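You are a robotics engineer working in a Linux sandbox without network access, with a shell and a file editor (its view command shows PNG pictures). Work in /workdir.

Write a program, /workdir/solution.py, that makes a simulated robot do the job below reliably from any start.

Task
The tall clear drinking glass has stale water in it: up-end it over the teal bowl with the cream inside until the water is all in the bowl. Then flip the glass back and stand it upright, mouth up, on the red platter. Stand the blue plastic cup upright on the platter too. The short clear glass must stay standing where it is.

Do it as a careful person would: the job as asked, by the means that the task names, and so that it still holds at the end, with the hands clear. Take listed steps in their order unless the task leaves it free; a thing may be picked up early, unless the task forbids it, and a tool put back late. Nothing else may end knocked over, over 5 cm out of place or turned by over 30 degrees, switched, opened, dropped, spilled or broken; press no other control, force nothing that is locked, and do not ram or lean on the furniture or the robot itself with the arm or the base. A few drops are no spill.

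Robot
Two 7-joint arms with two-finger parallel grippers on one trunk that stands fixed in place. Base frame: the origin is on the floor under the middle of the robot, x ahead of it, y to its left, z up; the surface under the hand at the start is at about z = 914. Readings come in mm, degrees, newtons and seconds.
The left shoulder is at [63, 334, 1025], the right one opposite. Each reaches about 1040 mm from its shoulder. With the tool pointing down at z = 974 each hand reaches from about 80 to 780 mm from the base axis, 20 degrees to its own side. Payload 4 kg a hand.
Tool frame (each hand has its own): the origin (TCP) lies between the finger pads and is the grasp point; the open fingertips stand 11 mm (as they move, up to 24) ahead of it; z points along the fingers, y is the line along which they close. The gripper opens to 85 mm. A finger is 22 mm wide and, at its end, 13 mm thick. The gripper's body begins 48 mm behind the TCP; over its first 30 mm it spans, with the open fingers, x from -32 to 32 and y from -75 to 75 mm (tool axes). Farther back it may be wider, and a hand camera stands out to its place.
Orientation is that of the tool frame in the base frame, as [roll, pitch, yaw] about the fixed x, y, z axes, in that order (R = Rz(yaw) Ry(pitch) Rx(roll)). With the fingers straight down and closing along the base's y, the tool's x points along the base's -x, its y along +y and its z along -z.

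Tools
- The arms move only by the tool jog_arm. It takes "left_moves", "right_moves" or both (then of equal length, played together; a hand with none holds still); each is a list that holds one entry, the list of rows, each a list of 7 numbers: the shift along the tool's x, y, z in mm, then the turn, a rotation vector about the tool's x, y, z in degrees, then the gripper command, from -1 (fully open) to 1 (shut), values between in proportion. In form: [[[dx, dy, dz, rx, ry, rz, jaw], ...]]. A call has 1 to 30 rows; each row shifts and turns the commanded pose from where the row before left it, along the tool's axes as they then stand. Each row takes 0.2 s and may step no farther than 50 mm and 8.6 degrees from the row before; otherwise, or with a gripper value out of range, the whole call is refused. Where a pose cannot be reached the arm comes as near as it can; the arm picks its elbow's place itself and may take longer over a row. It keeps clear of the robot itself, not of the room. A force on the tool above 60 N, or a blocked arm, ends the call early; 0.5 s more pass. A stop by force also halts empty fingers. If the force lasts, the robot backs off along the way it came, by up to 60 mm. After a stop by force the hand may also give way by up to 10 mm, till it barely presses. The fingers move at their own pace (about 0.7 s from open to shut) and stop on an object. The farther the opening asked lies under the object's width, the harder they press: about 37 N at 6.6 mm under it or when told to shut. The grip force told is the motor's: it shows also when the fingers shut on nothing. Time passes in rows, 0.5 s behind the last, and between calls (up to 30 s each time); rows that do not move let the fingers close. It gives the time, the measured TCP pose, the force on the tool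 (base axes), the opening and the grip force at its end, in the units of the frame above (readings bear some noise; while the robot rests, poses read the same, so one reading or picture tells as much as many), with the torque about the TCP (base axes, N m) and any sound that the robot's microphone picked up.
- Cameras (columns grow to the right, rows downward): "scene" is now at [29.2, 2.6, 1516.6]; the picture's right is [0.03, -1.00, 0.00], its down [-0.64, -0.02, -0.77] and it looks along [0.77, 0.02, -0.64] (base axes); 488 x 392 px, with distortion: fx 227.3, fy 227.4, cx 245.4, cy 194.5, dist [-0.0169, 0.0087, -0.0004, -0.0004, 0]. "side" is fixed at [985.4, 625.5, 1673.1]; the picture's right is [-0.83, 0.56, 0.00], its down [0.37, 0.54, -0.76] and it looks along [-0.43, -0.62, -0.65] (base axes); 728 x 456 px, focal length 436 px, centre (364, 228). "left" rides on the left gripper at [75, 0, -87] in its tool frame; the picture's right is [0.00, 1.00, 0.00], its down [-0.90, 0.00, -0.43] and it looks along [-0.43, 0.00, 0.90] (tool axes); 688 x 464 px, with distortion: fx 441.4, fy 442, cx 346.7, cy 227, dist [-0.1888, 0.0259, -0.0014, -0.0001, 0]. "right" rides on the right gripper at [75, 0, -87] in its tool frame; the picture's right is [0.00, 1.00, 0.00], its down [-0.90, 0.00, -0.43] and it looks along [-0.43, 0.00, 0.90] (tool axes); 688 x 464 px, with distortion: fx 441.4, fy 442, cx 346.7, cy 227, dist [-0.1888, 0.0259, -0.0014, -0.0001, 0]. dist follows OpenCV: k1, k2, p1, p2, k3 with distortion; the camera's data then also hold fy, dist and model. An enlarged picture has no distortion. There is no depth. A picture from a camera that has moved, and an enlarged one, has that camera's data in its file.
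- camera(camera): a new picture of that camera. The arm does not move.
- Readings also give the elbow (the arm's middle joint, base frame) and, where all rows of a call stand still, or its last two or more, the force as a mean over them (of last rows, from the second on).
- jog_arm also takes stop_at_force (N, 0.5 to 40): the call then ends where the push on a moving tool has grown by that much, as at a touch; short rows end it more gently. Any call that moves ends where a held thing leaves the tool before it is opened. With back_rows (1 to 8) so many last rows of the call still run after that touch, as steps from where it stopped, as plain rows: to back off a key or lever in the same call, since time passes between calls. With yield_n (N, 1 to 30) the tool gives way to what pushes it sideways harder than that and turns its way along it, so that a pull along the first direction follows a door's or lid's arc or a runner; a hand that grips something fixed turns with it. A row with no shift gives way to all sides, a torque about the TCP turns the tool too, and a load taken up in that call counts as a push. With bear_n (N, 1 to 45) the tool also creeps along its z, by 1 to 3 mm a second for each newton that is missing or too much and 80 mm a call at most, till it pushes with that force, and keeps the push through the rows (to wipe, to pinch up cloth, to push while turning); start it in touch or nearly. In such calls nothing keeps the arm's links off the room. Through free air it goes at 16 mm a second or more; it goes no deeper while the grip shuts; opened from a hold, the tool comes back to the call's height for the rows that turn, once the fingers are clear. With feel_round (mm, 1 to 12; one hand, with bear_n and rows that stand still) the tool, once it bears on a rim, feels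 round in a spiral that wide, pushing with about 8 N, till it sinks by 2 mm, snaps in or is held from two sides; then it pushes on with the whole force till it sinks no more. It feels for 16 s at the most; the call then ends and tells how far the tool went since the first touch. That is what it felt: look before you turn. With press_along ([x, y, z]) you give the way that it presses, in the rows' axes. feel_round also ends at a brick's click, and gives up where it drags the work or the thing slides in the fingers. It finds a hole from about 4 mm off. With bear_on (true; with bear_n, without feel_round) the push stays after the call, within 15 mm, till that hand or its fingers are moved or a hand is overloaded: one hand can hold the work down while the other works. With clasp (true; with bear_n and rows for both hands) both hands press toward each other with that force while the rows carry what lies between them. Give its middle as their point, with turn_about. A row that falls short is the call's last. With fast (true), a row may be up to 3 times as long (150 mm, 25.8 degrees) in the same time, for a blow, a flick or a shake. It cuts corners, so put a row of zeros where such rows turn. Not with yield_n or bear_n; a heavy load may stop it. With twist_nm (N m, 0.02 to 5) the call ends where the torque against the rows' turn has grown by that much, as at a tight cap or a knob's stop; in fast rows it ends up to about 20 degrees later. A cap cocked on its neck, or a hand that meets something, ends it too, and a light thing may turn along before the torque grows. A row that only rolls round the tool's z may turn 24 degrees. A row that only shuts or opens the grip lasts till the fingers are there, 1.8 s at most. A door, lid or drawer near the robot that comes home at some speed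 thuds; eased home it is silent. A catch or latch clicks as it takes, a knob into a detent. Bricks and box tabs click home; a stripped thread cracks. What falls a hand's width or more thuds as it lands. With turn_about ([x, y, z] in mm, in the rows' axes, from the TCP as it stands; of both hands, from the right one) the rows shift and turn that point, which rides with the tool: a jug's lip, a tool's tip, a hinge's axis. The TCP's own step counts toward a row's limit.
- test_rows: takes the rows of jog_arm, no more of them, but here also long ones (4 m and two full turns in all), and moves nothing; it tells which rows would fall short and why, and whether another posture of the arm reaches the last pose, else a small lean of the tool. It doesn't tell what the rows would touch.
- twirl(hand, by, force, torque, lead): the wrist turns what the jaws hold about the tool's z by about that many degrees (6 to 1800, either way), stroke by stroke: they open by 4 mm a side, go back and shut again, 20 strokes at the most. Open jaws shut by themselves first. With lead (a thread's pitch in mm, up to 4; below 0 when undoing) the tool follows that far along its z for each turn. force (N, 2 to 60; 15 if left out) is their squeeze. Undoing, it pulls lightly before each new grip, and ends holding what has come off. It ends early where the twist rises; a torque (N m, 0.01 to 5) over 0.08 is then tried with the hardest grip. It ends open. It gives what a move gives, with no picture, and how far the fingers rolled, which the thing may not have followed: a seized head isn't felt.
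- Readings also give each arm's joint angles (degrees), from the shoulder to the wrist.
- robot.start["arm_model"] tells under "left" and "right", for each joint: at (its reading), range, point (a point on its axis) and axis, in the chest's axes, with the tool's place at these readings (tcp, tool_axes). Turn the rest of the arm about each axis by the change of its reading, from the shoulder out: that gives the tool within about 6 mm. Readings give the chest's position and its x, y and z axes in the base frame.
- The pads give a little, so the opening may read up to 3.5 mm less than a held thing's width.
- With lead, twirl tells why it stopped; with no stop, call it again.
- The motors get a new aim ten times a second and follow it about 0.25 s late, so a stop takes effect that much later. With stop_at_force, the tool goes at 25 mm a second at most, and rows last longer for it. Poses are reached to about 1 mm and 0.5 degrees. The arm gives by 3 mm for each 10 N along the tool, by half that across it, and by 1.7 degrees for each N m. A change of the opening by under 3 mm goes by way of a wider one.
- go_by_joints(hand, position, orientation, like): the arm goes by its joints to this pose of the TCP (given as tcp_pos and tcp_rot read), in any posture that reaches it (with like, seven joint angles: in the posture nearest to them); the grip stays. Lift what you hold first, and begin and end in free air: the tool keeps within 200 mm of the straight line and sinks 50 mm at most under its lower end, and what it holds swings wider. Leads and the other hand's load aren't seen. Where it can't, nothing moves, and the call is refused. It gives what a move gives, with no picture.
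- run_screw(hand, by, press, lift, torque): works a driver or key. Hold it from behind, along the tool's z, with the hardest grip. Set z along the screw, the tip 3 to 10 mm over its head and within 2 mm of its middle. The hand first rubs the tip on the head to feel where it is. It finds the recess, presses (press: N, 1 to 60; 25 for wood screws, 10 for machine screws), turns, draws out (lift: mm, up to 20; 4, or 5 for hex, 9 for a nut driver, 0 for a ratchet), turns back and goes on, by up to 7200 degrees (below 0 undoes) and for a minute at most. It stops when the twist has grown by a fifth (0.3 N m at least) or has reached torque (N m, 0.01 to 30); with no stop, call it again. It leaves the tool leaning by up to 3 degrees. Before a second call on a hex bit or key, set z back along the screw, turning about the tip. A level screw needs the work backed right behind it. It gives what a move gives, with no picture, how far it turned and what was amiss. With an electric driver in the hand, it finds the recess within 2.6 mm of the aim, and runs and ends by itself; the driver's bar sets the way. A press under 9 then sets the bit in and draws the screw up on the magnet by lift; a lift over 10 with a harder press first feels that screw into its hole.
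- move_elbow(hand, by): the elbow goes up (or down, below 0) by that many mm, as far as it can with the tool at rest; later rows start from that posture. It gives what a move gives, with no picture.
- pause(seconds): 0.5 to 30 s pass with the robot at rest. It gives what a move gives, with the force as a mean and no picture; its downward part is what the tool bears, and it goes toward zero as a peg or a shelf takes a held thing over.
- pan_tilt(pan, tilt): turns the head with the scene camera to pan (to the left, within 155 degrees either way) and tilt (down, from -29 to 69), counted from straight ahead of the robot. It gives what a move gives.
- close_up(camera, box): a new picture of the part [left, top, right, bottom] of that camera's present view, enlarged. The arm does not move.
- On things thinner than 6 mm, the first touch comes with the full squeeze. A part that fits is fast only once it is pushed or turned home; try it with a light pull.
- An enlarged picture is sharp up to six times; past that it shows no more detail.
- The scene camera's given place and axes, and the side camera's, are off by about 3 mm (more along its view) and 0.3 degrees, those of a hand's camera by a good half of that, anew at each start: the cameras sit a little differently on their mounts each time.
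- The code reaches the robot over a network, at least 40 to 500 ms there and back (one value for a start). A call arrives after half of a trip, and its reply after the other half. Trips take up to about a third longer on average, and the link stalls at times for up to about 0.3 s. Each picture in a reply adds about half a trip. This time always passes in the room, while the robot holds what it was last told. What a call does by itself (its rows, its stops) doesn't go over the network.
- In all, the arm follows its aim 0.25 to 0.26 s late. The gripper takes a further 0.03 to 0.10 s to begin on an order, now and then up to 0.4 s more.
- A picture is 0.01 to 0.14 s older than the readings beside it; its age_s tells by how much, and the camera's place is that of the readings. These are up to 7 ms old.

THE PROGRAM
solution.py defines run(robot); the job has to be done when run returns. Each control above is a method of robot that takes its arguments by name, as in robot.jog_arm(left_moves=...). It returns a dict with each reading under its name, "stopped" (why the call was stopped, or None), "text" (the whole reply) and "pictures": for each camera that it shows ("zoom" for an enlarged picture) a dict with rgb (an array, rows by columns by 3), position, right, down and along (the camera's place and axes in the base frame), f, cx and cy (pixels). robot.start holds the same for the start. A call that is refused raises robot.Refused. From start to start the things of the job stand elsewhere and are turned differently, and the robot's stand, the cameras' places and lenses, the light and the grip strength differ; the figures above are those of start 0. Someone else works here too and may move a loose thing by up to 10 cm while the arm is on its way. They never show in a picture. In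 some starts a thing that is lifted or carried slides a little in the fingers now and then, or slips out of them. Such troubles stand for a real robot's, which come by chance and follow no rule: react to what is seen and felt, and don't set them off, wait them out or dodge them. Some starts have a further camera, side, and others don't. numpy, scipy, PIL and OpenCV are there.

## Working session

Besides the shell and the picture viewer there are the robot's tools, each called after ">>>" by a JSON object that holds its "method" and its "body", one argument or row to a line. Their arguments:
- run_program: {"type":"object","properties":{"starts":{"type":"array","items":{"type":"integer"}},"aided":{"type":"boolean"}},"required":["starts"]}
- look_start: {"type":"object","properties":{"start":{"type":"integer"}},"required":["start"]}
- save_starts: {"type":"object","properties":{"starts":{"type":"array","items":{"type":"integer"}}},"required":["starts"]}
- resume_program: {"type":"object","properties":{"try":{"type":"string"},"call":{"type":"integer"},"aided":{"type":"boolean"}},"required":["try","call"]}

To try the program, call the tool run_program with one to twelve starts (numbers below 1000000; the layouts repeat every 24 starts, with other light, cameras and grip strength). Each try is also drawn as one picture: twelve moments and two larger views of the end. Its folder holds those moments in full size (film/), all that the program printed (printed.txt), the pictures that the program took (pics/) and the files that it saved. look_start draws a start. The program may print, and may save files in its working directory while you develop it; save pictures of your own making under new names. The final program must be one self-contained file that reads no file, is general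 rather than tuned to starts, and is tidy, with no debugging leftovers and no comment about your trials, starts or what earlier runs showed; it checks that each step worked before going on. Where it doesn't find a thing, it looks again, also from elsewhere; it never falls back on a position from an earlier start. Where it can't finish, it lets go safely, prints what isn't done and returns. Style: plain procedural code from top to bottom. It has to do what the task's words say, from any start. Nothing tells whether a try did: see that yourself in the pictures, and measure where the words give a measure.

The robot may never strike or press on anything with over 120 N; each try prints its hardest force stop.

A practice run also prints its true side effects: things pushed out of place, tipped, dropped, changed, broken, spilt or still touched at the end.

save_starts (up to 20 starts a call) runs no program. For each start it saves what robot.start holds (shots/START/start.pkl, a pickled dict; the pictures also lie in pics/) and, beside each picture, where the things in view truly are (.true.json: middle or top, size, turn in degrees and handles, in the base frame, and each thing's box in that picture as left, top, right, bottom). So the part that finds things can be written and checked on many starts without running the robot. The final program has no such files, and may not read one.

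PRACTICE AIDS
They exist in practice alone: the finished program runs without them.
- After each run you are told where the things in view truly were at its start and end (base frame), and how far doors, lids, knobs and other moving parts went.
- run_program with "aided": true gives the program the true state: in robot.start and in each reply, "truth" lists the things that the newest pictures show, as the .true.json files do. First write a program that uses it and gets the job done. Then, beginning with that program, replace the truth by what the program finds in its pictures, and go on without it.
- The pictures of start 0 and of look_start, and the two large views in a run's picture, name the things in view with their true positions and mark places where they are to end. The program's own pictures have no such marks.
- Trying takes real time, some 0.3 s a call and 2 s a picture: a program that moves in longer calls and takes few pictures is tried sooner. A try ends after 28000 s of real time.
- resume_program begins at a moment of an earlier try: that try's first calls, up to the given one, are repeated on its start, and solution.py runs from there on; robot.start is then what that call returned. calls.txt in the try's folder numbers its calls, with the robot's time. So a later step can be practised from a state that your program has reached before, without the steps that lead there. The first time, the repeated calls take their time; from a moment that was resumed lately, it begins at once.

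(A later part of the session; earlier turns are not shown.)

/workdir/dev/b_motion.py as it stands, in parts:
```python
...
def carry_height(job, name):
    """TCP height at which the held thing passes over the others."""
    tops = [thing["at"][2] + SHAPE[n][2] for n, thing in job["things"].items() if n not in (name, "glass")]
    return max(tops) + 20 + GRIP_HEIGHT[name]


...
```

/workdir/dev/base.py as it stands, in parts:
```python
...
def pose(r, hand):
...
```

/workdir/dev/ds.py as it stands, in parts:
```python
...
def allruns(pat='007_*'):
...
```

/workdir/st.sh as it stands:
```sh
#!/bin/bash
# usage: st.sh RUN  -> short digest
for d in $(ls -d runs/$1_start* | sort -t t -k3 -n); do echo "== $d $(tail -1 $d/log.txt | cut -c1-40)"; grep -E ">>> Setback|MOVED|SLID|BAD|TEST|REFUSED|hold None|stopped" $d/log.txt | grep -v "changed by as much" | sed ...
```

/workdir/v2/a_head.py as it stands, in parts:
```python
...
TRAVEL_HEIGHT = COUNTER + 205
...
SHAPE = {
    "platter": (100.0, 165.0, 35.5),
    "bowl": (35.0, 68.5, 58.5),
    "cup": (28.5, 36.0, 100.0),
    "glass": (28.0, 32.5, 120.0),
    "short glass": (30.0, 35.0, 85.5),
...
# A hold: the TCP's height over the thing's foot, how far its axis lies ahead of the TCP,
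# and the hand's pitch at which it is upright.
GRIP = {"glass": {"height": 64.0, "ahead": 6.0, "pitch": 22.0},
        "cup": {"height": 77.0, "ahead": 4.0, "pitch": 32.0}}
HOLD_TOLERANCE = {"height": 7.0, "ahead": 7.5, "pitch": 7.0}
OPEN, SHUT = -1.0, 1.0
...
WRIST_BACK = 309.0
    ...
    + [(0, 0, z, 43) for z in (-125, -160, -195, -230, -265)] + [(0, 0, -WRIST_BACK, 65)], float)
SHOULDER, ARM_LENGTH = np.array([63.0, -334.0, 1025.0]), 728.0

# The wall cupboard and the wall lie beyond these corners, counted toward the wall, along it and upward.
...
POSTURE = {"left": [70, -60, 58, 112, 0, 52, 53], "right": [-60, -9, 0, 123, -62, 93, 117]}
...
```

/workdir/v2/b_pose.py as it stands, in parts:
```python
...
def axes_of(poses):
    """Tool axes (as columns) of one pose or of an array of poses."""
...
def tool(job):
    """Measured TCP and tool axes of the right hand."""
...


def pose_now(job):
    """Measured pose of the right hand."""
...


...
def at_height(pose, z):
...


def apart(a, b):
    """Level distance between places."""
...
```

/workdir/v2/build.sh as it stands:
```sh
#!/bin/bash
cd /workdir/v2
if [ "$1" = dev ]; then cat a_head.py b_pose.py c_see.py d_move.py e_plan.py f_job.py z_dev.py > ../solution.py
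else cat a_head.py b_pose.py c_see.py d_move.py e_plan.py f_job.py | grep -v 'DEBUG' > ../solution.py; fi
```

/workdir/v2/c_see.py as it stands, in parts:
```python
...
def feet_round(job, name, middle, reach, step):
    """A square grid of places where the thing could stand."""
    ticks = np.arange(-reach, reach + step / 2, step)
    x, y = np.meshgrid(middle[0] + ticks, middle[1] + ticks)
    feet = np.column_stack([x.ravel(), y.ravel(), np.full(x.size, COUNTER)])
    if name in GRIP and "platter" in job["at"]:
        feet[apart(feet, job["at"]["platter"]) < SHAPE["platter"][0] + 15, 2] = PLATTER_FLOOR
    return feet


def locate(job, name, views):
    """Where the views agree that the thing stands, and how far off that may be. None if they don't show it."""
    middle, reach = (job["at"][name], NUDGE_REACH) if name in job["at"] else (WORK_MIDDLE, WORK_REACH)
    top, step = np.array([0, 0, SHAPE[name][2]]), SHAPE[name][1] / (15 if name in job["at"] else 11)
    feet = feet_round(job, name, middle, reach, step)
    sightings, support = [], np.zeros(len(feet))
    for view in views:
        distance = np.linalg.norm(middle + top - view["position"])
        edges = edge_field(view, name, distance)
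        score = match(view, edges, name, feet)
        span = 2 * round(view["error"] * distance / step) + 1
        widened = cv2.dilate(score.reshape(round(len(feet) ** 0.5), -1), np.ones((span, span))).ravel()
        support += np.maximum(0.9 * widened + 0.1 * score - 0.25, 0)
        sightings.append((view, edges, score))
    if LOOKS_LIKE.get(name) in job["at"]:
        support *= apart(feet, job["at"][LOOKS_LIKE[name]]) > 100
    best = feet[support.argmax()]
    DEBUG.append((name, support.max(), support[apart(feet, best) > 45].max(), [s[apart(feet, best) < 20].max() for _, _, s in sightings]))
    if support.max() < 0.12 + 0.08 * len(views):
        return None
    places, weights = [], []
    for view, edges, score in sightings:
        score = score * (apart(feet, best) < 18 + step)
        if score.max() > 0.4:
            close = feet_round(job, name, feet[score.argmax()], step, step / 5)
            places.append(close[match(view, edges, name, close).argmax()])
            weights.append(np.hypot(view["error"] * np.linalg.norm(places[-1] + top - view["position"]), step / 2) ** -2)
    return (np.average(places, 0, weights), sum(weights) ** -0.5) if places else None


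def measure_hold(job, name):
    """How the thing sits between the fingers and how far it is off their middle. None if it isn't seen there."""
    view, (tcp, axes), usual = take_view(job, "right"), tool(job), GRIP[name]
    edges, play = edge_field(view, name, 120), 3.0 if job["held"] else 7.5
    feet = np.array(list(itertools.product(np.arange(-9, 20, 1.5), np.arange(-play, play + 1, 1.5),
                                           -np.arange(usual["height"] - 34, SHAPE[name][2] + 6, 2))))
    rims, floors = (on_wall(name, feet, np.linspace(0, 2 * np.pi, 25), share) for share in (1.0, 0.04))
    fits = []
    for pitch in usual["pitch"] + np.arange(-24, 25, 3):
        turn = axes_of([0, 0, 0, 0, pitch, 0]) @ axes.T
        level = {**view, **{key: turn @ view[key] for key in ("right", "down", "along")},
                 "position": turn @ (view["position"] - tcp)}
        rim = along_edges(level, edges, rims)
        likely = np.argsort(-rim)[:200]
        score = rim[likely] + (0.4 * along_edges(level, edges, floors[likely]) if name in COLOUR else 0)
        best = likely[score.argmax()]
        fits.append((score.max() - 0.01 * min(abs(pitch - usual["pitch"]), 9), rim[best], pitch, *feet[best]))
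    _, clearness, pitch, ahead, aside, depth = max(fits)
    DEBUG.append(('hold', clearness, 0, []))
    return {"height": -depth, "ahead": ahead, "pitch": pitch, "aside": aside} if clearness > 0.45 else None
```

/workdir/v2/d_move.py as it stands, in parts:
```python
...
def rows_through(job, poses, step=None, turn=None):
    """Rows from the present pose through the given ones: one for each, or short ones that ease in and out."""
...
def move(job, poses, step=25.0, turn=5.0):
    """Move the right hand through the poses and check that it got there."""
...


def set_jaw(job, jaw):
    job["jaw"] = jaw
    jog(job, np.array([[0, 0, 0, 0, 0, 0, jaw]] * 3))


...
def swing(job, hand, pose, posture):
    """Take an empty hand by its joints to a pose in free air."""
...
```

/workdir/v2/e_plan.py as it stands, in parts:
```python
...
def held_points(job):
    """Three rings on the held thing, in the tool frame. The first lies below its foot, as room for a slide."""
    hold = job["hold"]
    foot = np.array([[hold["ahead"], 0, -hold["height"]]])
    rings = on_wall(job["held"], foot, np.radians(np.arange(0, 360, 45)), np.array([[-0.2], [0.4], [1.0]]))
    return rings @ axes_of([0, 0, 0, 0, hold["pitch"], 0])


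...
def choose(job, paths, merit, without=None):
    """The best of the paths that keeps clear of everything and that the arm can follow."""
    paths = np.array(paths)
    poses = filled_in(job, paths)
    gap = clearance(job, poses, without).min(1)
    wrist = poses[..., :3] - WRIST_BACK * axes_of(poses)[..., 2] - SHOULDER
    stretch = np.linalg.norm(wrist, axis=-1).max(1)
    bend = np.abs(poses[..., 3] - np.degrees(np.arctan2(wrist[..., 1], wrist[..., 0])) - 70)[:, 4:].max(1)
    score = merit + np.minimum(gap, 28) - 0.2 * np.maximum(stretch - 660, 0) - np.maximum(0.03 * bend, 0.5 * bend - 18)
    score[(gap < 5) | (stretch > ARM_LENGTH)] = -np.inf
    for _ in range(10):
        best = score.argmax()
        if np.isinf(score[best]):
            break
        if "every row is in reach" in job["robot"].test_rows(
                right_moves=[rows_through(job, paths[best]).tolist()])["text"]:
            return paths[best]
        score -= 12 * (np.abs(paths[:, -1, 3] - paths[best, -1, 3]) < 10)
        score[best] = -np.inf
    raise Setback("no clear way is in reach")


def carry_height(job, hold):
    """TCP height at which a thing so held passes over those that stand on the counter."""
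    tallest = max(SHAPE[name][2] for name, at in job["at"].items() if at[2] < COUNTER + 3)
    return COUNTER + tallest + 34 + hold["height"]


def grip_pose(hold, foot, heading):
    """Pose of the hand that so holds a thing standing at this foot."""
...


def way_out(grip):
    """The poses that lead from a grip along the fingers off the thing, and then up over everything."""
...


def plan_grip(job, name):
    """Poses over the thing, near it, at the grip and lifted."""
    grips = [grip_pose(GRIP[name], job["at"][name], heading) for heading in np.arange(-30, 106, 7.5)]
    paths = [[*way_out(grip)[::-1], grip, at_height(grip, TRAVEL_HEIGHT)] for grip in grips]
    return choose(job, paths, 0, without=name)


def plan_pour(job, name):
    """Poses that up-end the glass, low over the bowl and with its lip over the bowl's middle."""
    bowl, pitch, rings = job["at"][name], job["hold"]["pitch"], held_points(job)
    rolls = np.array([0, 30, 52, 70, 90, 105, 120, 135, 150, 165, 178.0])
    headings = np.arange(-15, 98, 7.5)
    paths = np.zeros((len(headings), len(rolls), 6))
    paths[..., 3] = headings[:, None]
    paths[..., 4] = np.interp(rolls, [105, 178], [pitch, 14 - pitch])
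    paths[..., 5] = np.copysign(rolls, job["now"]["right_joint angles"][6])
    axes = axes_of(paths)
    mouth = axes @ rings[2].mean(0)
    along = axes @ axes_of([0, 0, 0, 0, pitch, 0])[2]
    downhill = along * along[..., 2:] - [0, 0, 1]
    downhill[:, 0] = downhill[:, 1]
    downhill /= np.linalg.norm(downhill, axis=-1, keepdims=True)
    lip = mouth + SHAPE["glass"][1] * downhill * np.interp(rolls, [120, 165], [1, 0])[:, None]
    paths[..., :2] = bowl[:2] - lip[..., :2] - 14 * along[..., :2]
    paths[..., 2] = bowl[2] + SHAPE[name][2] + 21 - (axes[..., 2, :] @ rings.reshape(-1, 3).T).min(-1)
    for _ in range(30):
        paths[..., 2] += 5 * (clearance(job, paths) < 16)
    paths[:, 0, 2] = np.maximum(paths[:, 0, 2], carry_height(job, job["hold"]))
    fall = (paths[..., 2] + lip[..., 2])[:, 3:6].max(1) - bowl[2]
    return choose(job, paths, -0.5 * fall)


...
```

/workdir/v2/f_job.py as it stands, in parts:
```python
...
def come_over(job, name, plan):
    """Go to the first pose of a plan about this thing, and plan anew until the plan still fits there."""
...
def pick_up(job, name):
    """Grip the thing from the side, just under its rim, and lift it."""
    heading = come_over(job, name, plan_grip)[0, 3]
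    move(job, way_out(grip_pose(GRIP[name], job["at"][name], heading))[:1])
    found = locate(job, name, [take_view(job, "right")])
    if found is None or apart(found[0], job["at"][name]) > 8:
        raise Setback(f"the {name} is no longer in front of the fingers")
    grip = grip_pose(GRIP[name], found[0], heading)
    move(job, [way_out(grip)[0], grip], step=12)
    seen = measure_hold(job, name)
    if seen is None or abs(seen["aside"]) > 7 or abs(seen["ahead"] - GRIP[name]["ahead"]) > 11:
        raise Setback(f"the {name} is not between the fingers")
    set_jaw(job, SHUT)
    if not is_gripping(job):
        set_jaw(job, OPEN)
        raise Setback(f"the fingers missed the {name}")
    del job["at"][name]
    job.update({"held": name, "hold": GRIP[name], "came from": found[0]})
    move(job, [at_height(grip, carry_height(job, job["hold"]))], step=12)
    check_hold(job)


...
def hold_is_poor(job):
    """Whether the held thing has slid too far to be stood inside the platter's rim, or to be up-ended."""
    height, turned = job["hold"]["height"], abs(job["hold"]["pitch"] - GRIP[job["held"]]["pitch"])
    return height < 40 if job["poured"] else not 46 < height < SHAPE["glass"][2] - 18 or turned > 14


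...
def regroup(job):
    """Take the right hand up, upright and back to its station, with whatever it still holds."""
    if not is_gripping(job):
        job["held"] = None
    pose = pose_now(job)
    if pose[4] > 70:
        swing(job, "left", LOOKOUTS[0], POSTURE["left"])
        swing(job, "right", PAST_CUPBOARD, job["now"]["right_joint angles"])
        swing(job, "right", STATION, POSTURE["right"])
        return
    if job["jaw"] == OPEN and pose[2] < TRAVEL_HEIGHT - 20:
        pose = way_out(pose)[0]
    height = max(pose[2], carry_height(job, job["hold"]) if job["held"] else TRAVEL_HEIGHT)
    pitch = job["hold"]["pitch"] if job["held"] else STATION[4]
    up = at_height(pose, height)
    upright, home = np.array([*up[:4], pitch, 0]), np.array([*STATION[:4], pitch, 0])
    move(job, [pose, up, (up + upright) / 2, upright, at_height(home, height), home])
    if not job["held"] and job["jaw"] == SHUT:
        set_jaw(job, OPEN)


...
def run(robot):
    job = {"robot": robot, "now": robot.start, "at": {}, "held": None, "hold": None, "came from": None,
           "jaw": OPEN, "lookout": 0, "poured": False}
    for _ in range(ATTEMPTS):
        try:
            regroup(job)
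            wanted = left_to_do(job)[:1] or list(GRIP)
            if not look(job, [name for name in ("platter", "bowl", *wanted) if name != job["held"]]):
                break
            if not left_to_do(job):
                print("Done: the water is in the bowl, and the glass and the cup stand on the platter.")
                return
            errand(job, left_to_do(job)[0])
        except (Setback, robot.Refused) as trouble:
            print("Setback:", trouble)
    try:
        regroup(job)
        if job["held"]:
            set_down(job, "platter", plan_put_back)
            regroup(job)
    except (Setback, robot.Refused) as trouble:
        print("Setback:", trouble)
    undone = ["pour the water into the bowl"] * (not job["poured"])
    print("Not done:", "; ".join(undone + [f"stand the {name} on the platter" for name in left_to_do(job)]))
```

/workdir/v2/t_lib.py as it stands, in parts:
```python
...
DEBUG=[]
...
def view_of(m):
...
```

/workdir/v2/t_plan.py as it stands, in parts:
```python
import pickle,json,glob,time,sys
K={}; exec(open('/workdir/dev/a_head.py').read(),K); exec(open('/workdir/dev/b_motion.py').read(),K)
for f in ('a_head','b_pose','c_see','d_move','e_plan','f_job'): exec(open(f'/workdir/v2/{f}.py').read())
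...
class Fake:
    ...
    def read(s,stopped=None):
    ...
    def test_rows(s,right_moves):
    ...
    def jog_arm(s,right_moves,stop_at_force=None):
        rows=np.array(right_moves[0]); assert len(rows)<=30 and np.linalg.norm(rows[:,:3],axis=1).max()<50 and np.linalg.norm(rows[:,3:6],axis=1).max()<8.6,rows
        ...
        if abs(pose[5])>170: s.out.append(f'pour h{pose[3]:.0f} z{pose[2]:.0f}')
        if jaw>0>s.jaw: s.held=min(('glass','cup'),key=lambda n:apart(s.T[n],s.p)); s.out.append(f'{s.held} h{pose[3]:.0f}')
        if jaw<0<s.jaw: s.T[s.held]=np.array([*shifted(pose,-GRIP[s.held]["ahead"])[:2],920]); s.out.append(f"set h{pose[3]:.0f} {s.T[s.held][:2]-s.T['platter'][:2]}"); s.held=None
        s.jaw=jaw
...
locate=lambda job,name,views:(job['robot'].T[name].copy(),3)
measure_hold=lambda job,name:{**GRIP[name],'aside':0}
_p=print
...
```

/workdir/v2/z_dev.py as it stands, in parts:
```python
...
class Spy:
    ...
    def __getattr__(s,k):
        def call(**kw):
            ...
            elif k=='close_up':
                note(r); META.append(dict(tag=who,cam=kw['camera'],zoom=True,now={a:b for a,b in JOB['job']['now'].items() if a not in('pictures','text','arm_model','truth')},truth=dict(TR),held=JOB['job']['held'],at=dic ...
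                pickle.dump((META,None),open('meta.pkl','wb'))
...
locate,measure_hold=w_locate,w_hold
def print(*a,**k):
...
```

>>> {"method": "run_program", "body": {
  "starts": [17,16,4,3,9,0,5,6,7,8],
  "aided": true
}}

```text
start 17: the program ran to its end; ended at 180 s after 83 calls; force stops 0; side effects: none; picture: runs/016_start17/film.png
truly, at the start (base frame, mm): water glass middle [488.0, -134.0, 974.0], turned -135.0 degrees; soup bowl middle [648.0, -163.0, 944.0], turned -64.0 degrees; red platter middle [792.0, 99.0, 933.0], turned -135.0 degrees; plastic cup middle [467.0, -33.0, 964.0], turned -40.0 degrees; short glass middle [813.0, -191.0, 957.0], turned -135.0 degrees
truly, at the end (base frame, mm): water glass middle [841.0, 112.0, 980.0], turned -150.0 degrees; soup bowl middle [648.0, -163.0, 944.0], turned -64.0 degrees; red platter middle [792.0, 99.0, 933.0], turned -135.0 degrees; plastic cup middle [749.0, 82.0, 970.0], turned -53.0 degrees; short glass middle [813.0, -191.0, 957.0], turned -135.0 degrees
truly, parts that move: wide top drawer slides from 0 (shut) to 453 (open) mm: 0 at the start, 0 to 0 on the way, 0 at the end
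Done: the water is in the bowl, and the glass and the cup stand on the platter.

start 16: the program ran to its end; ended at 145 s after 84 calls; force stops 0; side effects: none; picture: runs/016_start16/film.png
truly, at the start (base frame, mm): water glass middle [488.0, -64.0, 974.0], turned -135.0 degrees; soup bowl middle [638.0, -109.0, 944.0], turned -33.0 degrees; red platter middle [757.0, 205.0, 933.0], turned 137.0 degrees; plastic cup middle [522.0, 113.0, 964.0], turned 12.0 degrees; short glass middle [813.0, -120.0, 957.0], turned -135.0 degrees
truly, at the end (base frame, mm): water glass middle [799.0, 244.0, 980.0], turned -143.0 degrees; soup bowl middle [638.0, -109.0, 944.0], turned -33.0 degrees; red platter middle [757.0, 205.0, 933.0], turned 137.0 degrees; plastic cup middle [714.0, 164.0, 970.0], turned -10.0 degrees; short glass middle [813.0, -120.0, 957.0], turned -135.0 degrees
truly, parts that move: wide top drawer slides from 0 (shut) to 453 (open) mm: 0 at the start, 0 to 0 on the way, 0 at the end
Done: the water is in the bowl, and the glass and the cup stand on the platter.

start 4: the program ran to its end; ended at 49 s after 28 calls; force stops 0; side effects: none; picture: runs/016_start4/film.png
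truly, at the start (base frame, mm): water glass middle [417.0, -64.0, 974.0], turned -135.0 degrees; soup bowl middle [522.0, -140.0, 944.0], turned -124.0 degrees; red platter middle [704.0, 193.0, 933.0], turned 48.0 degrees; plastic cup middle [388.0, 70.0, 964.0], turned 43.0 degrees; short glass middle [742.0, -120.0, 957.0], turned -135.0 degrees
truly, at the end (base frame, mm): water glass middle [417.0, -64.0, 974.0], turned -135.0 degrees; soup bowl middle [522.0, -140.0, 944.0], turned -124.0 degrees; red platter middle [704.0, 193.0, 933.0], turned 48.0 degrees; plastic cup middle [388.0, 70.0, 964.0], turned 43.0 degrees; short glass middle [742.0, -120.0, 957.0], turned -135.0 degrees
truly, parts that move: wide top drawer slides from 0 (shut) to 453 (open) mm: 0 at the start, 0 to 0 on the way, 0 at the end
Setback: the hand fell short of its aim
Setback: the hand fell short of its aim
Setback: the hand fell short of its aim
Setback: the hand fell short of its aim
Setback: the hand fell short of its aim
Setback: the hand fell short of its aim
Setback: the hand fell short of its aim
Setback: the hand fell short of its aim
Setback: the hand fell short of its aim
Setback: the hand fell short of its aim
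Setback: the hand fell short of its aim
Setback: the hand fell short of its aim
Setback: the hand fell short of its aim
Not done: pour the water into the bowl; stand the glass on the platter; stand the cup on the platter

start 3: the program ran to its end; ended at 152 s after 88 calls; force stops 0; side effects: none; picture: runs/016_start3/film.png
truly, at the start (base frame, mm): water glass middle [417.0, -64.0, 974.0], turned -135.0 degrees; soup bowl middle [601.0, -209.0, 944.0], turned 156.0 degrees; red platter middle [721.0, 170.0, 933.0], turned -135.0 degrees; plastic cup middle [525.0, 39.0, 964.0], turned -110.0 degrees; short glass middle [742.0, -120.0, 957.0], turned -135.0 degrees
truly, at the end (base frame, mm): water glass middle [771.0, 209.0, 980.0], turned -143.0 degrees; soup bowl middle [601.0, -209.0, 944.0], turned 156.0 degrees; red platter middle [721.0, 170.0, 933.0], turned -135.0 degrees; plastic cup middle [689.0, 140.0, 970.0], turned -118.0 degrees; short glass middle [742.0, -120.0, 957.0], turned -135.0 degrees
truly, parts that move: wide top drawer slides from 0 (shut) to 453 (open) mm: 0 at the start, 0 to 0 on the way, 0 at the end
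Done: the water is in the bowl, and the glass and the cup stand on the platter.

start 9: the program ran to its end; ended at 150 s after 84 calls; force stops 0; side effects: none; picture: runs/016_start9/film.png
truly, at the start (base frame, mm): water glass middle [453.0, -99.0, 974.0], turned -135.0 degrees; soup bowl middle [561.0, -208.0, 944.0], turned -121.0 degrees; red platter middle [757.0, 134.0, 933.0], turned -135.0 degrees; plastic cup middle [600.0, -27.0, 964.0], turned 38.0 degrees; short glass middle [778.0, -155.0, 957.0], turned -135.0 degrees
truly, at the end (base frame, mm): water glass middle [785.0, 174.0, 980.0], turned -142.0 degrees; soup bowl middle [561.0, -208.0, 944.0], turned -121.0 degrees; red platter middle [757.0, 134.0, 933.0], turned -135.0 degrees; plastic cup middle [735.0, 90.0, 970.0], turned 62.0 degrees; short glass middle [778.0, -155.0, 957.0], turned -135.0 degrees
truly, parts that move: wide top drawer slides from 0 (shut) to 453 (open) mm: 0 at the start, 0 to 0 on the way, 0 at the end
Done: the water is in the bowl, and the glass and the cup stand on the platter.

start 0: the program ran to its end; ended at 230 s after 121 calls; force stops 0; side effects: none; picture: runs/016_start0/film.png
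truly, at the start (base frame, mm): water glass middle [417.0, -134.0, 974.0], turned -135.0 degrees; soup bowl middle [586.0, -295.0, 944.0], turned 26.0 degrees; red platter middle [671.0, 149.0, 933.0], turned -127.0 degrees; plastic cup middle [534.0, -74.0, 964.0], turned -140.0 degrees; short glass middle [742.0, -191.0, 957.0], turned -135.0 degrees
truly, at the end (base frame, mm): water glass middle [685.0, 201.0, 980.0], turned -120.0 degrees; soup bowl middle [586.0, -295.0, 944.0], turned 26.0 degrees; red platter middle [671.0, 149.0, 933.0], turned -127.0 degrees; plastic cup middle [665.0, 99.0, 970.0], turned -124.0 degrees; short glass middle [742.0, -191.0, 957.0], turned -135.0 degrees
truly, parts that move: wide top drawer slides from 0 (shut) to 453 (open) mm: 0 at the start, 0 to 0 on the way, 0 at the end
Setback: the glass slid in the fingers and needs a new grip
Done: the water is in the bowl, and the glass and the cup stand on the platter.

start 5: the program ran to its end; ended at 155 s after 83 calls; force stops 0; side effects: none; picture: runs/016_start5/film.png
truly, at the start (base frame, mm): water glass middle [453.0, -99.0, 974.0], turned -135.0 degrees; soup bowl middle [640.0, -237.0, 944.0], turned 90.0 degrees; red platter middle [745.0, 168.0, 933.0], turned -50.0 degrees; plastic cup middle [618.0, -41.0, 964.0], turned -45.0 degrees; short glass middle [778.0, -155.0, 957.0], turned -135.0 degrees
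truly, at the end (base frame, mm): water glass middle [755.0, 224.0, 980.0], turned -136.0 degrees; soup bowl middle [640.0, -237.0, 944.0], turned 90.0 degrees; red platter middle [745.0, 168.0, 933.0], turned -50.0 degrees; plastic cup middle [739.0, 123.0, 970.0], turned -45.0 degrees; short glass middle [778.0, -155.0, 957.0], turned -135.0 degrees
truly, parts that move: wide top drawer slides from 0 (shut) to 453 (open) mm: 0 at the start, 0 to 0 on the way, 0 at the end
Done: the water is in the bowl, and the glass and the cup stand on the platter.

start 6: the program ran to its end; ended at 157 s after 95 calls; force stops 0; side effects: none; picture: runs/016_start6/film.png
truly, at the start (base frame, mm): water glass middle [417.0, -134.0, 974.0], turned -135.0 degrees; soup bowl middle [581.0, -249.0, 944.0], turned -38.0 degrees; red platter middle [693.0, 125.0, 933.0], turned -48.0 degrees; plastic cup middle [518.0, -54.0, 964.0], turned 140.0 degrees; short glass middle [742.0, -191.0, 957.0], turned -135.0 degrees
truly, at the end (base frame, mm): water glass middle [735.0, 157.0, 980.0], turned -135.0 degrees; soup bowl middle [581.0, -249.0, 944.0], turned -38.0 degrees; red platter middle [693.0, 125.0, 933.0], turned -48.0 degrees; plastic cup middle [659.0, 86.0, 970.0], turned 134.0 degrees; short glass middle [742.0, -191.0, 957.0], turned -135.0 degrees
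truly, parts that move: wide top drawer slides from 0 (shut) to 453 (open) mm: 0 at the start, 0 to 0 on the way, 0 at the end
Setback: the cup is no longer in front of the fingers
Done: the water is in the bowl, and the glass and the cup stand on the platter.

start 7: the program ran to its end; ended at 159 s after 83 calls; force stops 0; side effects: none; picture: runs/016_start7/film.png
truly, at the start (base frame, mm): water glass middle [453.0, -99.0, 974.0], turned -135.0 degrees; soup bowl middle [632.0, -201.0, 944.0], turned 147.0 degrees; red platter middle [757.0, 134.0, 933.0], turned -135.0 degrees; plastic cup middle [475.0, 68.0, 964.0], turned -139.0 degrees; short glass middle [778.0, -155.0, 957.0], turned -135.0 degrees
truly, at the end (base frame, mm): water glass middle [805.0, 151.0, 980.0], turned -144.0 degrees; soup bowl middle [632.0, -201.0, 944.0], turned 147.0 degrees; red platter middle [757.0, 134.0, 933.0], turned -135.0 degrees; plastic cup middle [713.0, 116.0, 970.0], turned -163.0 degrees; short glass middle [778.0, -155.0, 957.0], turned -135.0 degrees
truly, parts that move: wide top drawer slides from 0 (shut) to 453 (open) mm: 0 at the start, 0 to 0 on the way, 0 at the end
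Done: the water is in the bowl, and the glass and the cup stand on the platter.

start 8: the program ran to its end; ended at 141 s after 84 calls; force stops 0; side effects: none; picture: runs/016_start8/film.png
truly, at the start (base frame, mm): water glass middle [417.0, -134.0, 974.0], turned -135.0 degrees; soup bowl middle [611.0, -269.0, 944.0], turned -75.0 degrees; red platter middle [721.0, 99.0, 933.0], turned -135.0 degrees; plastic cup middle [544.0, -65.0, 964.0], turned -15.0 degrees; short glass middle [742.0, -191.0, 957.0], turned -135.0 degrees
truly, at the end (base frame, mm): water glass middle [760.0, 133.0, 980.0], turned -135.0 degrees; soup bowl middle [611.0, -269.0, 944.0], turned -75.0 degrees; red platter middle [721.0, 99.0, 933.0], turned -135.0 degrees; plastic cup middle [685.0, 71.0, 970.0], turned 0.0 degrees; short glass middle [742.0, -191.0, 957.0], turned -135.0 degrees
truly, parts that move: wide top drawer slides from 0 (shut) to 453 (open) mm: 0 at the start, 0 to 0 on the way, 0 at the end
Done: the water is in the bowl, and the glass and the cup stand on the platter.
```

```bash
cd /workdir; ./st.sh 016 150 10; head -22 runs/016_start4/log.txt | cut -c1-330
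```

```text
== runs/016_start0 >>> Done: the water is in the bowl, and 
7 plan_grip<come_over<pick_up TEST short: row 2, 3, 4 (row 2: joint 4 at its end (1 is at the shoulder); short by 77.0 mm and 0.0 degrees; anot
20 plan_put_back<come_over<set_down TEST short: row 2, 3 (row 2: joint 4 at its end (1 is at the shoulder); short by 43.0 mm and 0.0 degrees; another
SLID glass [-43.3  -3.1  15.8] tilt 0 z 914.0
>>> Setback: the glass slid in the fingers and needs a new grip
39 plan_grip<come_over<pick_up TEST short: row 2, 3, 4 (row 2: joint 4 at its end (1 is at the shoulder); short by 87.0 mm and 0.0 degrees; anot
SLID glass [ 5.3 -0.4  2.9] tilt 81 z 1006.0
SLID glass [4.9 1.5 6. ] tilt 0 z 920.0
see platter [689.9 149.2] err 18.9 said 4.9 support 1.09 second 0.63 [0.79, 0.66, 0.41] BAD
== runs/016_start3 >>> Done: the water is in the bowl, and 
SLID glass [-20.7  -0.2  13.6] tilt 3 z 1054.0
SLID glass [-16.8   0.9  13.2] tilt 78 z 988.0
SLID glass [-13.8   0.3  12.9] tilt 165 z 1053.0
SLID glass [-2.8  0.1 12.8] tilt 83 z 1015.0
SLID glass [-1.3  0.5 17.6] tilt 0 z 920.0
see platter [725.9 161.3] err 10.0 said 4.9 support 1.23 second 0.47 [0.76, 0.73, 0.5] BAD
== runs/016_start4 >>> Not done: pour the water into the bo
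7 plan_grip<come_over<pick_up TEST short: row 1, 2, 3, 4 (row 1: the arm would meet the robot's body; short by 39.0 mm and 1.0 degrees; another
8 plan_grip<come_over<pick_up TEST short: row 2, 3, 4 (row 2: joint 4 at its end (1 is at the shoulder); short by 103.0 mm and 0.0 degrees; ano
>>> Setback: the hand fell short of its aim
>>> Setback: the hand fell short of its aim
>>> Setback: the hand fell short of its aim
>>> Setback: the hand fell short of its aim
>>> Setback: the hand fell short of its aim
>>> Setback: the hand fell short of its aim
>>> Setback: the hand fell short of its aim
>>> Setback: the hand fell short of its aim
== runs/016_start5 >>> Done: the water is in the bowl, and 
== runs/016_start6 >>> Done: the water is in the bowl, and 
7 plan_grip<come_over<pick_up TEST short: row 2, 3, 4 (row 2: joint 4 at its end (1 is at the shoulder); short by 77.0 mm and 0.0 degrees; anot
see platter [702.7 109. ] err 18.7 said 7.6 support 0.58 second 0.25 [0.62, 0.48] BAD
MOVED cup [518.0, -54.0, 964.0] -> [459.0, -4.0, 964.0] tilt 0
>>> Setback: the cup is no longer in front of the fingers
== runs/016_start7 >>> Done: the water is in the bowl, and 
== runs/016_start8 >>> Done: the water is in the bowl, and 
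7 plan_grip<come_over<pick_up TEST short: row 2, 3, 4 (row 2: joint 4 at its end (1 is at the shoulder); short by 77.0 mm and 0.0 degrees; anot
== runs/016_start9 >>> Done: the water is in the bowl, and 
7 plan_grip<come_over<pick_up TEST short: row 2, 3, 4 (row 2: joint 4 at its end (1 is at the shoulder); short by 95.0 mm and 0.0 degrees; anot
== runs/016_start16 >>> Done: the water is in the bowl, and 
SLID glass [ 3.2  0.4 10.8] tilt 77 z 985.0
SLID glass [ 7.4  0.  10.9] tilt 80 z 1002.0
SLID cup [-28.3   0.1  11.4] tilt 0 z 920.0
== runs/016_start17 >>> Done: the water is in the bowl, and 
MOVED glass [488.0, -134.0, 974.0] -> [491.0, -136.0, 974.0] tilt 0
SLID glass [ 2.7 -0.   6.5] tilt 3 z 919.0
SLID glass [0.3 0.2 3.6] tilt 0 z 920.0
1 6s swing<regroup [ 358 -115 1223  -90   90   90] q [ 30   9  -7  64   1 107 143] F1 o85 e [ 124 -301 1439]
2 9s swing<regroup [ 300 -250 1190   45   50  -60] q [ 19 -33  18 113 -18  69 106] F1 o85 e [-149 -410 1380]
3 13s swing<regroup [ 370 -320 1190   45   24    0] q [-57 -10   3 123 -62  93 117] F1 o85 e [  18 -273 1440]
7 plan_grip<come_over<pick_up TEST short: row 1, 2, 3, 4 (row 1: the arm would meet the robot's body; short by 39.0 mm and 1.0 degrees; another
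8 plan_grip<come_over<pick_up TEST short: row 2, 3, 4 (row 2: joint 4 at its end (1 is at the shoulder); short by 103.0 mm and 0.0 degrees; ano
10 26s come_over<pick_up [ 356  -74 1120    8   22    0] q [-46 -72 -45 133 -73  44  29] F0 o85 e [-226  -48 1153]
14 31s pick_up [358 -70 999   8  22   0] q [ -46  -78  -68  144 -104   32   42] F0 o85 e [-234  -39 1104]
      see glass [417.3 -61.8] err 2.2 said 1.8 support 0.41 second 0.09 [0.66] 
16 35s pick_up [379 -67 993   8  22   0] q [ -48  -63  -84  144 -142   17   80] F1 o85 e [-198  -54 1208] right hand out of reach, approached as far as the arm can: row 4 (row 4: the arm would meet the robot's body; short by 12.0 mm and 0.0 degrees)
>>> Setback: the hand fell short of its aim
17 38s regroup [ 340 -148 1118   19   24    0] q [   7  -36  -30  145 -132   -6  111] F1 o85 e [-190 -368 1359] right hand out of reach, approached as far as the arm can: row 12 (row 12: joint 4 at its end (1 is at the shoulder); short by 25.0 mm and 4.0 degrees
>>> Setback: the hand fell short of its aim
18 40s regroup [ 341 -151 1120   19   24    0] q [   7  -37  -28  145 -147   -6  128] F2 o85 e [-194 -370 1362] right hand out of reach, approached as far as the arm can: row 1 (row 1: joint 4 at its end (1 is at the shoulder); short by 5.0 mm and 1.0 degrees)
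>>> Setback: the hand fell short of its aim
19 41s regroup [ 341 -152 1120   19   24    0] q [   6  -37  -28  145 -163   -5  144] F1 o85 e [-194 -360 1356] right hand out of reach, approached as far as the arm can: row 1 (row 1: joint 4 at its end (1 is at the shoulder); short by 6.0 mm and 1.0 degrees)
>>> Setback: the hand fell short of its aim
20 42s regroup [ 341 -152 1120   19   24    0] q [   6  -37  -28  145 -163   -5  144] F1 o85 e [-194 -360 1356] right hand out of reach, approached as far as the arm can: row 1 (row 1: joint 4 at its end (1 is at the shoulder); short by 6.0 mm and 1.0 degrees)
>>> Setback: the hand fell short of its aim
21 43s regroup [ 341 -154 1121   20   24    0] q [   6  -38  -26  145 -176   -5  158] F1 o85 e [-196 -364 1355] right hand out of reach, approached as far as the arm can: row 1 (row 1: joint 4, 5 at its end (1 is at the shoulder); short by 6.0 mm and 1.0 degrees
>>> Setback: the hand fell short of its aim
22 44s regroup [ 342 -156 1122   20   24    0] q [   7  -38  -26  145 -175   -5  158] F1 o85 e [-198 -366 1353] right hand out of reach, approached as far as the arm can: row 1 (row 1: joint 4, 5 at its end (1 is at the shoulder); short by 4.0 mm and 1.0 degrees
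>>> Setback: the hand fell short of its aim
```

```bash
cd /workdir/v2; python3 - <<'EOF'
def sub(f,a,b):
    s=open(f).read(); assert s.count(a)==1,(f,a); open(f,'w').write(s.replace(a,b))
sub('a_head.py','''# and the hand's pitch at which it is upright.
GRIP = {"glass": {"height": 64.0, "ahead": 6.0, "pitch": 22.0},
        "cup": {"height": 77.0, "ahead": 4.0, "pitch": 32.0}}
''','''# and the hand's pitch at which it is upright. The first hold of each thing leaves most room for a slide.
HOLDS = {"glass": [{"height": 64.0, "ahead": 6.0, "pitch": 22.0}, {"height": 75.0, "ahead": 5.0, "pitch": 24.0},
                   {"height": 86.0, "ahead": 4.0, "pitch": 27.0}],
         "cup": [{"height": 77.0, "ahead": 4.0, "pitch": 32.0}, {"height": 82.0, "ahead": 4.0, "pitch": 42.0}]}
''')
sub('a_head.py','''SHOULDER, ARM_LENGTH = np.array([63.0, -334.0, 1025.0]), 728.0
''','''SHOULDER, ARM_FOLDED, ARM_STRETCHED, TRUNK_ROOM = np.array([63.0, -334.0, 1025.0]), 240.0, 728.0, 270.0
''')
sub('c_see.py','if name in GRIP and "platter"','if name in HOLDS and "platter"')
sub('c_see.py','''            weights.append(np.hypot(view["error"] * np.linalg.norm(places[-1] + top - view["position"]), step / 2) ** -2)
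''','''            error = np.hypot(view["error"] * np.linalg.norm(places[-1] + top - view["position"]), step / 2)
            weights.append(min(1, 4 * (score.max() - 0.39)) / error ** 2)
''')
sub('c_see.py','tool(job), GRIP[name]','tool(job), job["hold"]')
sub('c_see.py','''-np.arange(usual["height"] - 34, SHAPE[name][2] + 6, 2))))''','''-np.arange(SHAPE[name][2] + 4, max(usual["height"] - 36, 24), -2))))''')
sub('d_move.py','''def set_jaw(''','''def in_reach(job, poses):
    """Whether the arm can follow these poses from where it is."""
    return "every row is in reach" in job["robot"].test_rows(right_moves=[rows_through(job, poses).tolist()])["text"]


def set_jaw(''')
sub('e_plan.py','''    wrist = poses[..., :3] - WRIST_BACK * axes_of(poses)[..., 2] - SHOULDER
    stretch = np.linalg.norm(wrist, axis=-1).max(1)
    bend = np.abs(poses[..., 3] - np.degrees(np.arctan2(wrist[..., 1], wrist[..., 0])) - 70)[:, 4:].max(1)
    score = merit + np.minimum(gap, 28) - 0.2 * np.maximum(stretch - 660, 0) - np.maximum(0.03 * bend, 0.5 * bend - 18)
    score[(gap < 5) | (stretch > ARM_LENGTH)] = -np.inf
''','''    wrist = paths[..., :3] - WRIST_BACK * axes_of(paths)[..., 2]
    arm = wrist - SHOULDER
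    span = np.linalg.norm(arm, axis=-1)
    bend = np.abs(paths[..., 3] - np.degrees(np.arctan2(arm[..., 1], arm[..., 0])) - 70).max(1)
    score = (merit + np.minimum(gap, 28) - np.maximum(0.03 * bend, 0.5 * bend - 18)
             - 0.2 * np.abs(span - np.clip(span, ARM_FOLDED + 30, ARM_STRETCHED - 68)).max(1))
    cramped = (span < ARM_FOLDED) | (np.hypot(wrist[..., 0], wrist[..., 1]) < TRUNK_ROOM)
    score[(gap < 5) | (cramped | (span > ARM_STRETCHED)).any(1)] = -np.inf
''')
sub('e_plan.py','''        if "every row is in reach" in job["robot"].test_rows(
                right_moves=[rows_through(job, paths[best]).tolist()])["text"]:
''','''        if in_reach(job, paths[best]):
''')
sub('e_plan.py','''    grips = [grip_pose(GRIP[name], job["at"][name], heading) for heading in np.arange(-30, 106, 7.5)]
    paths = [[*way_out(grip)[::-1], grip, at_height(grip, TRAVEL_HEIGHT)] for grip in grips]
    return choose(job, paths, 0, without=name)
''','''    headings = np.arange(-30, 111, 5)
    grips = [grip_pose(hold, job["at"][name], heading) for hold in HOLDS[name] for heading in headings]
    paths = [[*way_out(grip)[::-1], grip, at_height(grip, TRAVEL_HEIGHT)] for grip in grips]
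    return choose(job, paths, np.repeat(-14.0 * np.arange(len(HOLDS[name])), len(headings)), without=name)
''')
sub('f_job.py','''    """Grip the thing from the side, just under its rim, and lift it."""
    heading = come_over(job, name, plan_grip)[0, 3]
    move(job, way_out(grip_pose(GRIP[name], job["at"][name], heading))[:1])
''','''    """Grip the thing from the side and lift it."""
    heading, pitch = come_over(job, name, plan_grip)[0, 3:5]
    job["hold"] = hold = next(hold for hold in HOLDS[name] if hold["pitch"] == pitch)
    move(job, way_out(grip_pose(hold, job["at"][name], heading))[:1])
''')
sub('f_job.py','grip = grip_pose(GRIP[name], found[0], heading)','grip = grip_pose(hold, found[0], heading)')
sub('f_job.py','GRIP[name]["ahead"]','hold["ahead"]')
sub('f_job.py','''    job.update({"held": name, "hold": GRIP[name], "came from": found[0]})
    move(job, [at_height(grip, carry_height(job, job["hold"]))], step=12)
''','''    job["held"], job["came from"] = name, found[0]
    move(job, [at_height(grip, carry_height(job))], step=12)
''')
sub('f_job.py','''    height, turned = job["hold"]["height"], abs(job["hold"]["pitch"] - GRIP[job["held"]]["pitch"])
    return height < 40 if job["poured"] else not 46 < height < SHAPE["glass"][2] - 18 or turned > 14
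''','''    height, pitch = job["hold"]["height"], job["hold"]["pitch"]
    return height < 40 if job["poured"] else not (46 < height < SHAPE["glass"][2] - 15 and 8 < pitch < 40)
''')
sub('f_job.py','''    move(job, [pose, up, (up + upright) / 2, upright, at_height(home, height), home])
    if not job["held"] and job["jaw"] == SHUT:
        set_jaw(job, OPEN)
''','''    move(job, [pose, up, (up + upright) / 2, upright])
    if job["held"] or in_reach(job, [at_height(home, height), home]):
        move(job, [at_height(home, height), home])
    else:
        swing(job, "right", home, POSTURE["right"])
    if not job["held"] and job["jaw"] == SHUT:
        set_jaw(job, OPEN)
''')
s=open('f_job.py').read().replace('in GRIP','in HOLDS').replace('list(GRIP)','list(HOLDS)').replace('carry_height(job, job["hold"])','carry_height(job)'); open('f_job.py','w').write(s)
s=open('e_plan.py').read().replace('carry_height(job, job["hold"])','carry_height(job)').replace('def carry_height(job, hold):','def carry_height(job):').replace('at which a thing so held passes','at which the held thing passes').replace('+ 34 + hold["height"]','+ 34 + job["hold"]["height"]'); open('e_plan.py','w').write(s)
s=open('t_plan.py').read().replace('GRIP[s.held]["ahead"]','5').replace("{**GRIP[name],'aside':0}","{**job['hold'],'aside':0}").replace("f'{s.held} h{pose[3]:.0f}'","f'{s.held} h{pose[3]:.0f} p{pose[4]:.0f}'"); open('t_plan.py','w').write(s)
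EOF
grep -n "GRIP\b" *.py | grep -v "^t_"; cd ..; (python3 v2/t_plan.py 4 1 > /tmp/n.txt &  python3 v2/t_plan.py 0 0 | cut -c1-200; wait);  sed 's/| Setback: no clear way is in reach//g; s/array//g' /tmp/n.txt | grep -v "ok $" | cut -c1-330; wc -l /tmp/n.txt
```

```text
0  fails 0 spare 7 cab 33 apart 98 glass h70 p22 | pour h45 z1107 | set h75 [25. 42.] | cup h70 p32 | set h82 [-25. -42.] | ok 
1  fails 0 spare 1 cab 43 apart 98 glass h60 p22 | pour h68 z1107 | set h53 [46. 16.] | cup h75 p32 | set h60 [-46. -16.] | ok 
2  fails 0 spare 6 cab 41 apart 98 glass h65 p22 | pour h68 z1107 | set h52 [46. 16.] | cup h75 p32 | set h60 [-46. -16.] | ok 
3  fails 0 spare 9 cab 41 apart 98 glass h75 p22 | pour h60 z1107 | set h60 [38. 31.] | cup h80 p32 | set h75 [-38. -31.] | ok 
4  fails 0 spare 12 cab 45 apart 99 glass h95 p24 | pour h60 z1106 | set h60 [47. 17.] | cup h90 p32 | set h68 [-47. -16.] | ok 
5  fails 0 spare 6 cab 31 apart 98 glass h65 p22 | pour h53 z1107 | set h60 [24. 42.] | cup h70 p32 | set h67 [-25. -42.] | ok 
6  fails 0 spare 7 cab 29 apart 98 glass h70 p22 | pour h60 z1107 | set h67 [38. 31.] | cup h70 p32 | set h75 [-38. -31.] | ok 
7  fails 0 spare 6 cab 43 apart 98 glass h65 p22 | pour h60 z1107 | set h52 [46. 16.] | cup h85 p32 | set h60 [-46. -16.] | ok 
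8  fails 0 spare 7 cab 29 apart 98 glass h70 p22 | pour h53 z1107 | set h67 [38. 31.] | cup h70 p32 | set h75 [-38. -31.] | ok 
9  fails 1 spare 0 cab 67 apart 97 glass h65 p22 | pour h53 z1107 | set h60 [24. 42.] | cup h45 p32 | set h53 [ -8. -48.] | ok 
10  fails 0 spare 6 cab 35 apart 98 glass h65 p22 | pour h60 z1107 | set h60 [38. 31.] | cup h80 p32 | set h68 [-38. -31.] | ok 
11  fails 0 spare 7 cab 29 apart 98 glass h70 p22 | pour h52 z1107 | set h67 [38. 31.] | cup h75 p32 | set h75 [-38. -31.] | ok 
12  fails 0 spare 8 cab 40 apart 97 glass h65 p22 | pour h60 z1107 | set h60 [-9. 48.] | cup h70 p32 | set h52 [ -8. -48.] | ok 
13  fails 0 spare 8 cab 41 apart 98 glass h65 p22 | pour h68 z1107 | set h53 [46. 16.] | cup h80 p32 | set h60 [-46. -16.] | ok 
14  fails 0 spare 9 cab 40 apart 98 glass h75 p22 | pour h98 z1107 | set h60 [38. 31.] | cup h90 p32 | set h75 [-38. -31.] | ok 
15  fails 0 spare 9 cab 41 apart 98 glass h75 p22 | pour h67 z1107 | set h60 [38. 31.] | cup h75 p32 | set h75 [-38. -31.] | ok 
16  fails 0 spare 8 cab 32 apart 98 glass h65 p22 | pour h68 z1107 | set h60 [38. 31.] | cup h90 p32 | set h67 [-38. -31.] | ok 
17  fails 0 spare 7 cab 36 apart 98 glass h60 p22 | pour h60 z1107 | set h53 [46. 16.] | cup h75 p32 | set h60 [-46. -16.] | ok 
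18  fails 0 spare 6 cab 45 apart 98 glass h70 p22 | pour h83 z1107 | set h60 [38. 31.] | cup h80 p32 | set h75 [-38. -31.] | ok 
19  fails 0 spare 8 cab 29 apart 98 glass h65 p22 | pour h60 z1107 | set h60 [46. 16.] | cup h75 p32 | set h60 [-46. -16.] | ok 
20  fails 0 spare 10 cab 32 apart 98 glass h65 p22 | pour h45 z1107 | set h68 [38. 31.] | cup h70 p32 | set h75 [-38. -31.] | ok 
21  fails 0 spare 10 cab 35 apart 98 glass h60 p22 | pour h60 z1107 | set h60 [38. 31.] | cup h70 p32 | set h68 [-38. -31.] | ok 
22  fails 0 spare 6 cab 36 apart 98 glass h65 p22 | pour h75 z1107 | set h60 [38. 31.] | cup h75 p32 | set h67 [-38. -31.] | ok 
23  fails 0 spare 7 cab 41 apart 98 glass h70 p22 | pour h60 z1107 | set h52 [46. 16.] | cup h85 p32 | set h60 [-46. -16.] | ok 
1 /tmp/n.txt
```

```bash
cd /workdir; cat > v2/t_hold.py <<'EOF'
exec(open('/workdir/v2/t_lib.py').read())
M=[m for m in ds.allruns(sys.argv[1]) if m['cam']=='right' and m['tag'].startswith('measure_hold')]
if len(sys.argv)>2:
    _e=edge_field; edge_field=lambda v,n,d:_e(v,n,float(sys.argv[2]))
R={}
for m in M:
    tcp,axes=tool(m); name=m['held'] or min(('glass','cup'),key=lambda n:apart(np.array(m['truth'][n]['centre']),tcp))
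    hold=m.get('hold') or HOLDS[name][0]; v=view_of(m); take_view=lambda job,c:v
    r=measure_hold({'now':m['now'],'held':m['held'],'hold':hold},name); c=DEBUG[-1][1]
    t=m['truth'][name]; up=axes_of([0,0,0,0,hold['pitch'],0])@(axes.T@(t['centre']-tcp)); h=SHAPE[name][2]/2-up[2]
    e=(r['height']-h,r['ahead']-up[0],r['aside']-up[1],r['pitch']-hold['pitch'],c) if r else (np.nan,)*4+(c,)
    R.setdefault((name,bool(m['held'])),[]).append(e)
    if not r or abs(e[0])>5 or abs(e[1])>5 or abs(e[3])>6: print(m['file'][14:],m['tag'][13:40],pose_now(m)[4:].round(),f'true h {h:.0f} a {up[0]:.0f} tilt {t["tilt"]}',np.round(e,2).tolist())
for k,v in R.items(): v=np.array(v); print(k,len(v),'mean',np.nanmean(v,0),'sd',np.nanstd(v,0),'min c',v[:,4].min().round(2))
EOF
sed -i "s/held=JOB\['job'\]\['held'\],/held=JOB['job']['held'],hold=JOB['job']['hold'],/" v2/z_dev.py
(python3 v2/t_hold.py '016_*' > /tmp/a.txt & python3 v2/t_hold.py '016_*' 80 > /tmp/b.txt; wait); cat /tmp/a.txt; echo; cat /tmp/b.txt
```

```text
016_start0/pics/024_zoom.png check_hold<pick_up [22. -0.] true h 105 a 2 tilt 4 [1.11, 5.57, -0.88, 0.0, 0.68]
016_start0/pics/029_zoom.png check_hold<come_over<set_do [22. -0.] true h 104 a 2 tilt 4 [1.61, 5.09, -0.73, 0.0, 0.73]
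016_start0/pics/060_zoom.png pick_up [22.  0.] true h 63 a 3 tilt 0 [0.9, 6.16, 0.89, 6.0, 0.66]
016_start0/pics/073_zoom.png check_hold<pour [22. 52.] true h 63 a 2 tilt 48 [3.49, 8.49, -0.08, 6.0, 0.7]
016_start0/pics/091_zoom.png check_hold<come_over<set_do [22.  0.] true h 56 a 5 tilt 2 [-4.3, -5.12, -0.19, 0.0, 0.64]
016_start3/pics/046_zoom.png check_hold<pour [ -8. 178.] true h 78 a 7 tilt 165 [-1.68, -5.3, 0.28, 0.0, 0.63]
016_start3/pics/050_zoom.png check_hold<pour [22.  0.] true h 66 a 10 tilt 5 [-1.8, -5.8, -1.17, 3.0, 0.62]
('glass', False) 10 mean [ 0.3  1.1 -0.3  2.1  0.6] sd [1.1 2.4 1.3 1.9 0. ] min c 0.57
('glass', True) 57 mean [-0.4 -0.1 -0.8  0.8  0.7] sd [1.8 2.8 1.4 1.6 0. ] min c 0.6
('cup', False) 9 mean [-0.2 -0.3 -1.4  0.   0.9] sd [1.4 1.  1.3 0.  0. ] min c 0.93
('cup', True) 19 mean [ 0.   0.2 -1.2 -0.6  0.9] sd [1.4 1.4 1.  1.8 0. ] min c 0.91

016_start0/pics/024_zoom.png check_hold<pick_up [22. -0.] true h 105 a 2 tilt 4 [3.11, 7.07, -0.88, 0.0, 0.6]
016_start0/pics/029_zoom.png check_hold<come_over<set_do [22. -0.] true h 104 a 2 tilt 4 [-0.39, 5.09, -0.73, 0.0, 0.61]
016_start0/pics/060_zoom.png pick_up [22.  0.] true h 63 a 3 tilt 0 [0.9, 6.16, 0.89, 6.0, 0.56]
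016_start3/pics/054_zoom.png check_hold<come_over<set_do [22.  0.] true h 66 a 10 tilt 5 [0.05, -5.16, -1.62, 3.0, 0.65]
016_start6/pics/020_zoom.png pick_up [22.  0.] true h 65 a 7 tilt 0 [5.4, 7.89, -0.33, 6.0, 0.57]
('glass', False) 10 mean [ 0.7  2.3 -0.6  2.1  0.6] sd [2.  3.1 1.3 2.3 0. ] min c 0.51
('glass', True) 57 mean [-0.5 -0.2 -0.8  0.6  0.6] sd [1.7 2.5 1.3 1.2 0. ] min c 0.54
('cup', False) 9 mean [ 0.7 -0.1 -1.4  0.   0.9] sd [1.1 1.  1.3 0.  0. ] min c 0.92
('cup', True) 19 mean [ 1.2  0.7 -1.2 -0.3  0.9] sd [1.6 1.6 1.1 0.9 0. ] min c 0.9
```

```bash
cd /workdir; v2/build.sh dev
```

```text
(no output)
```

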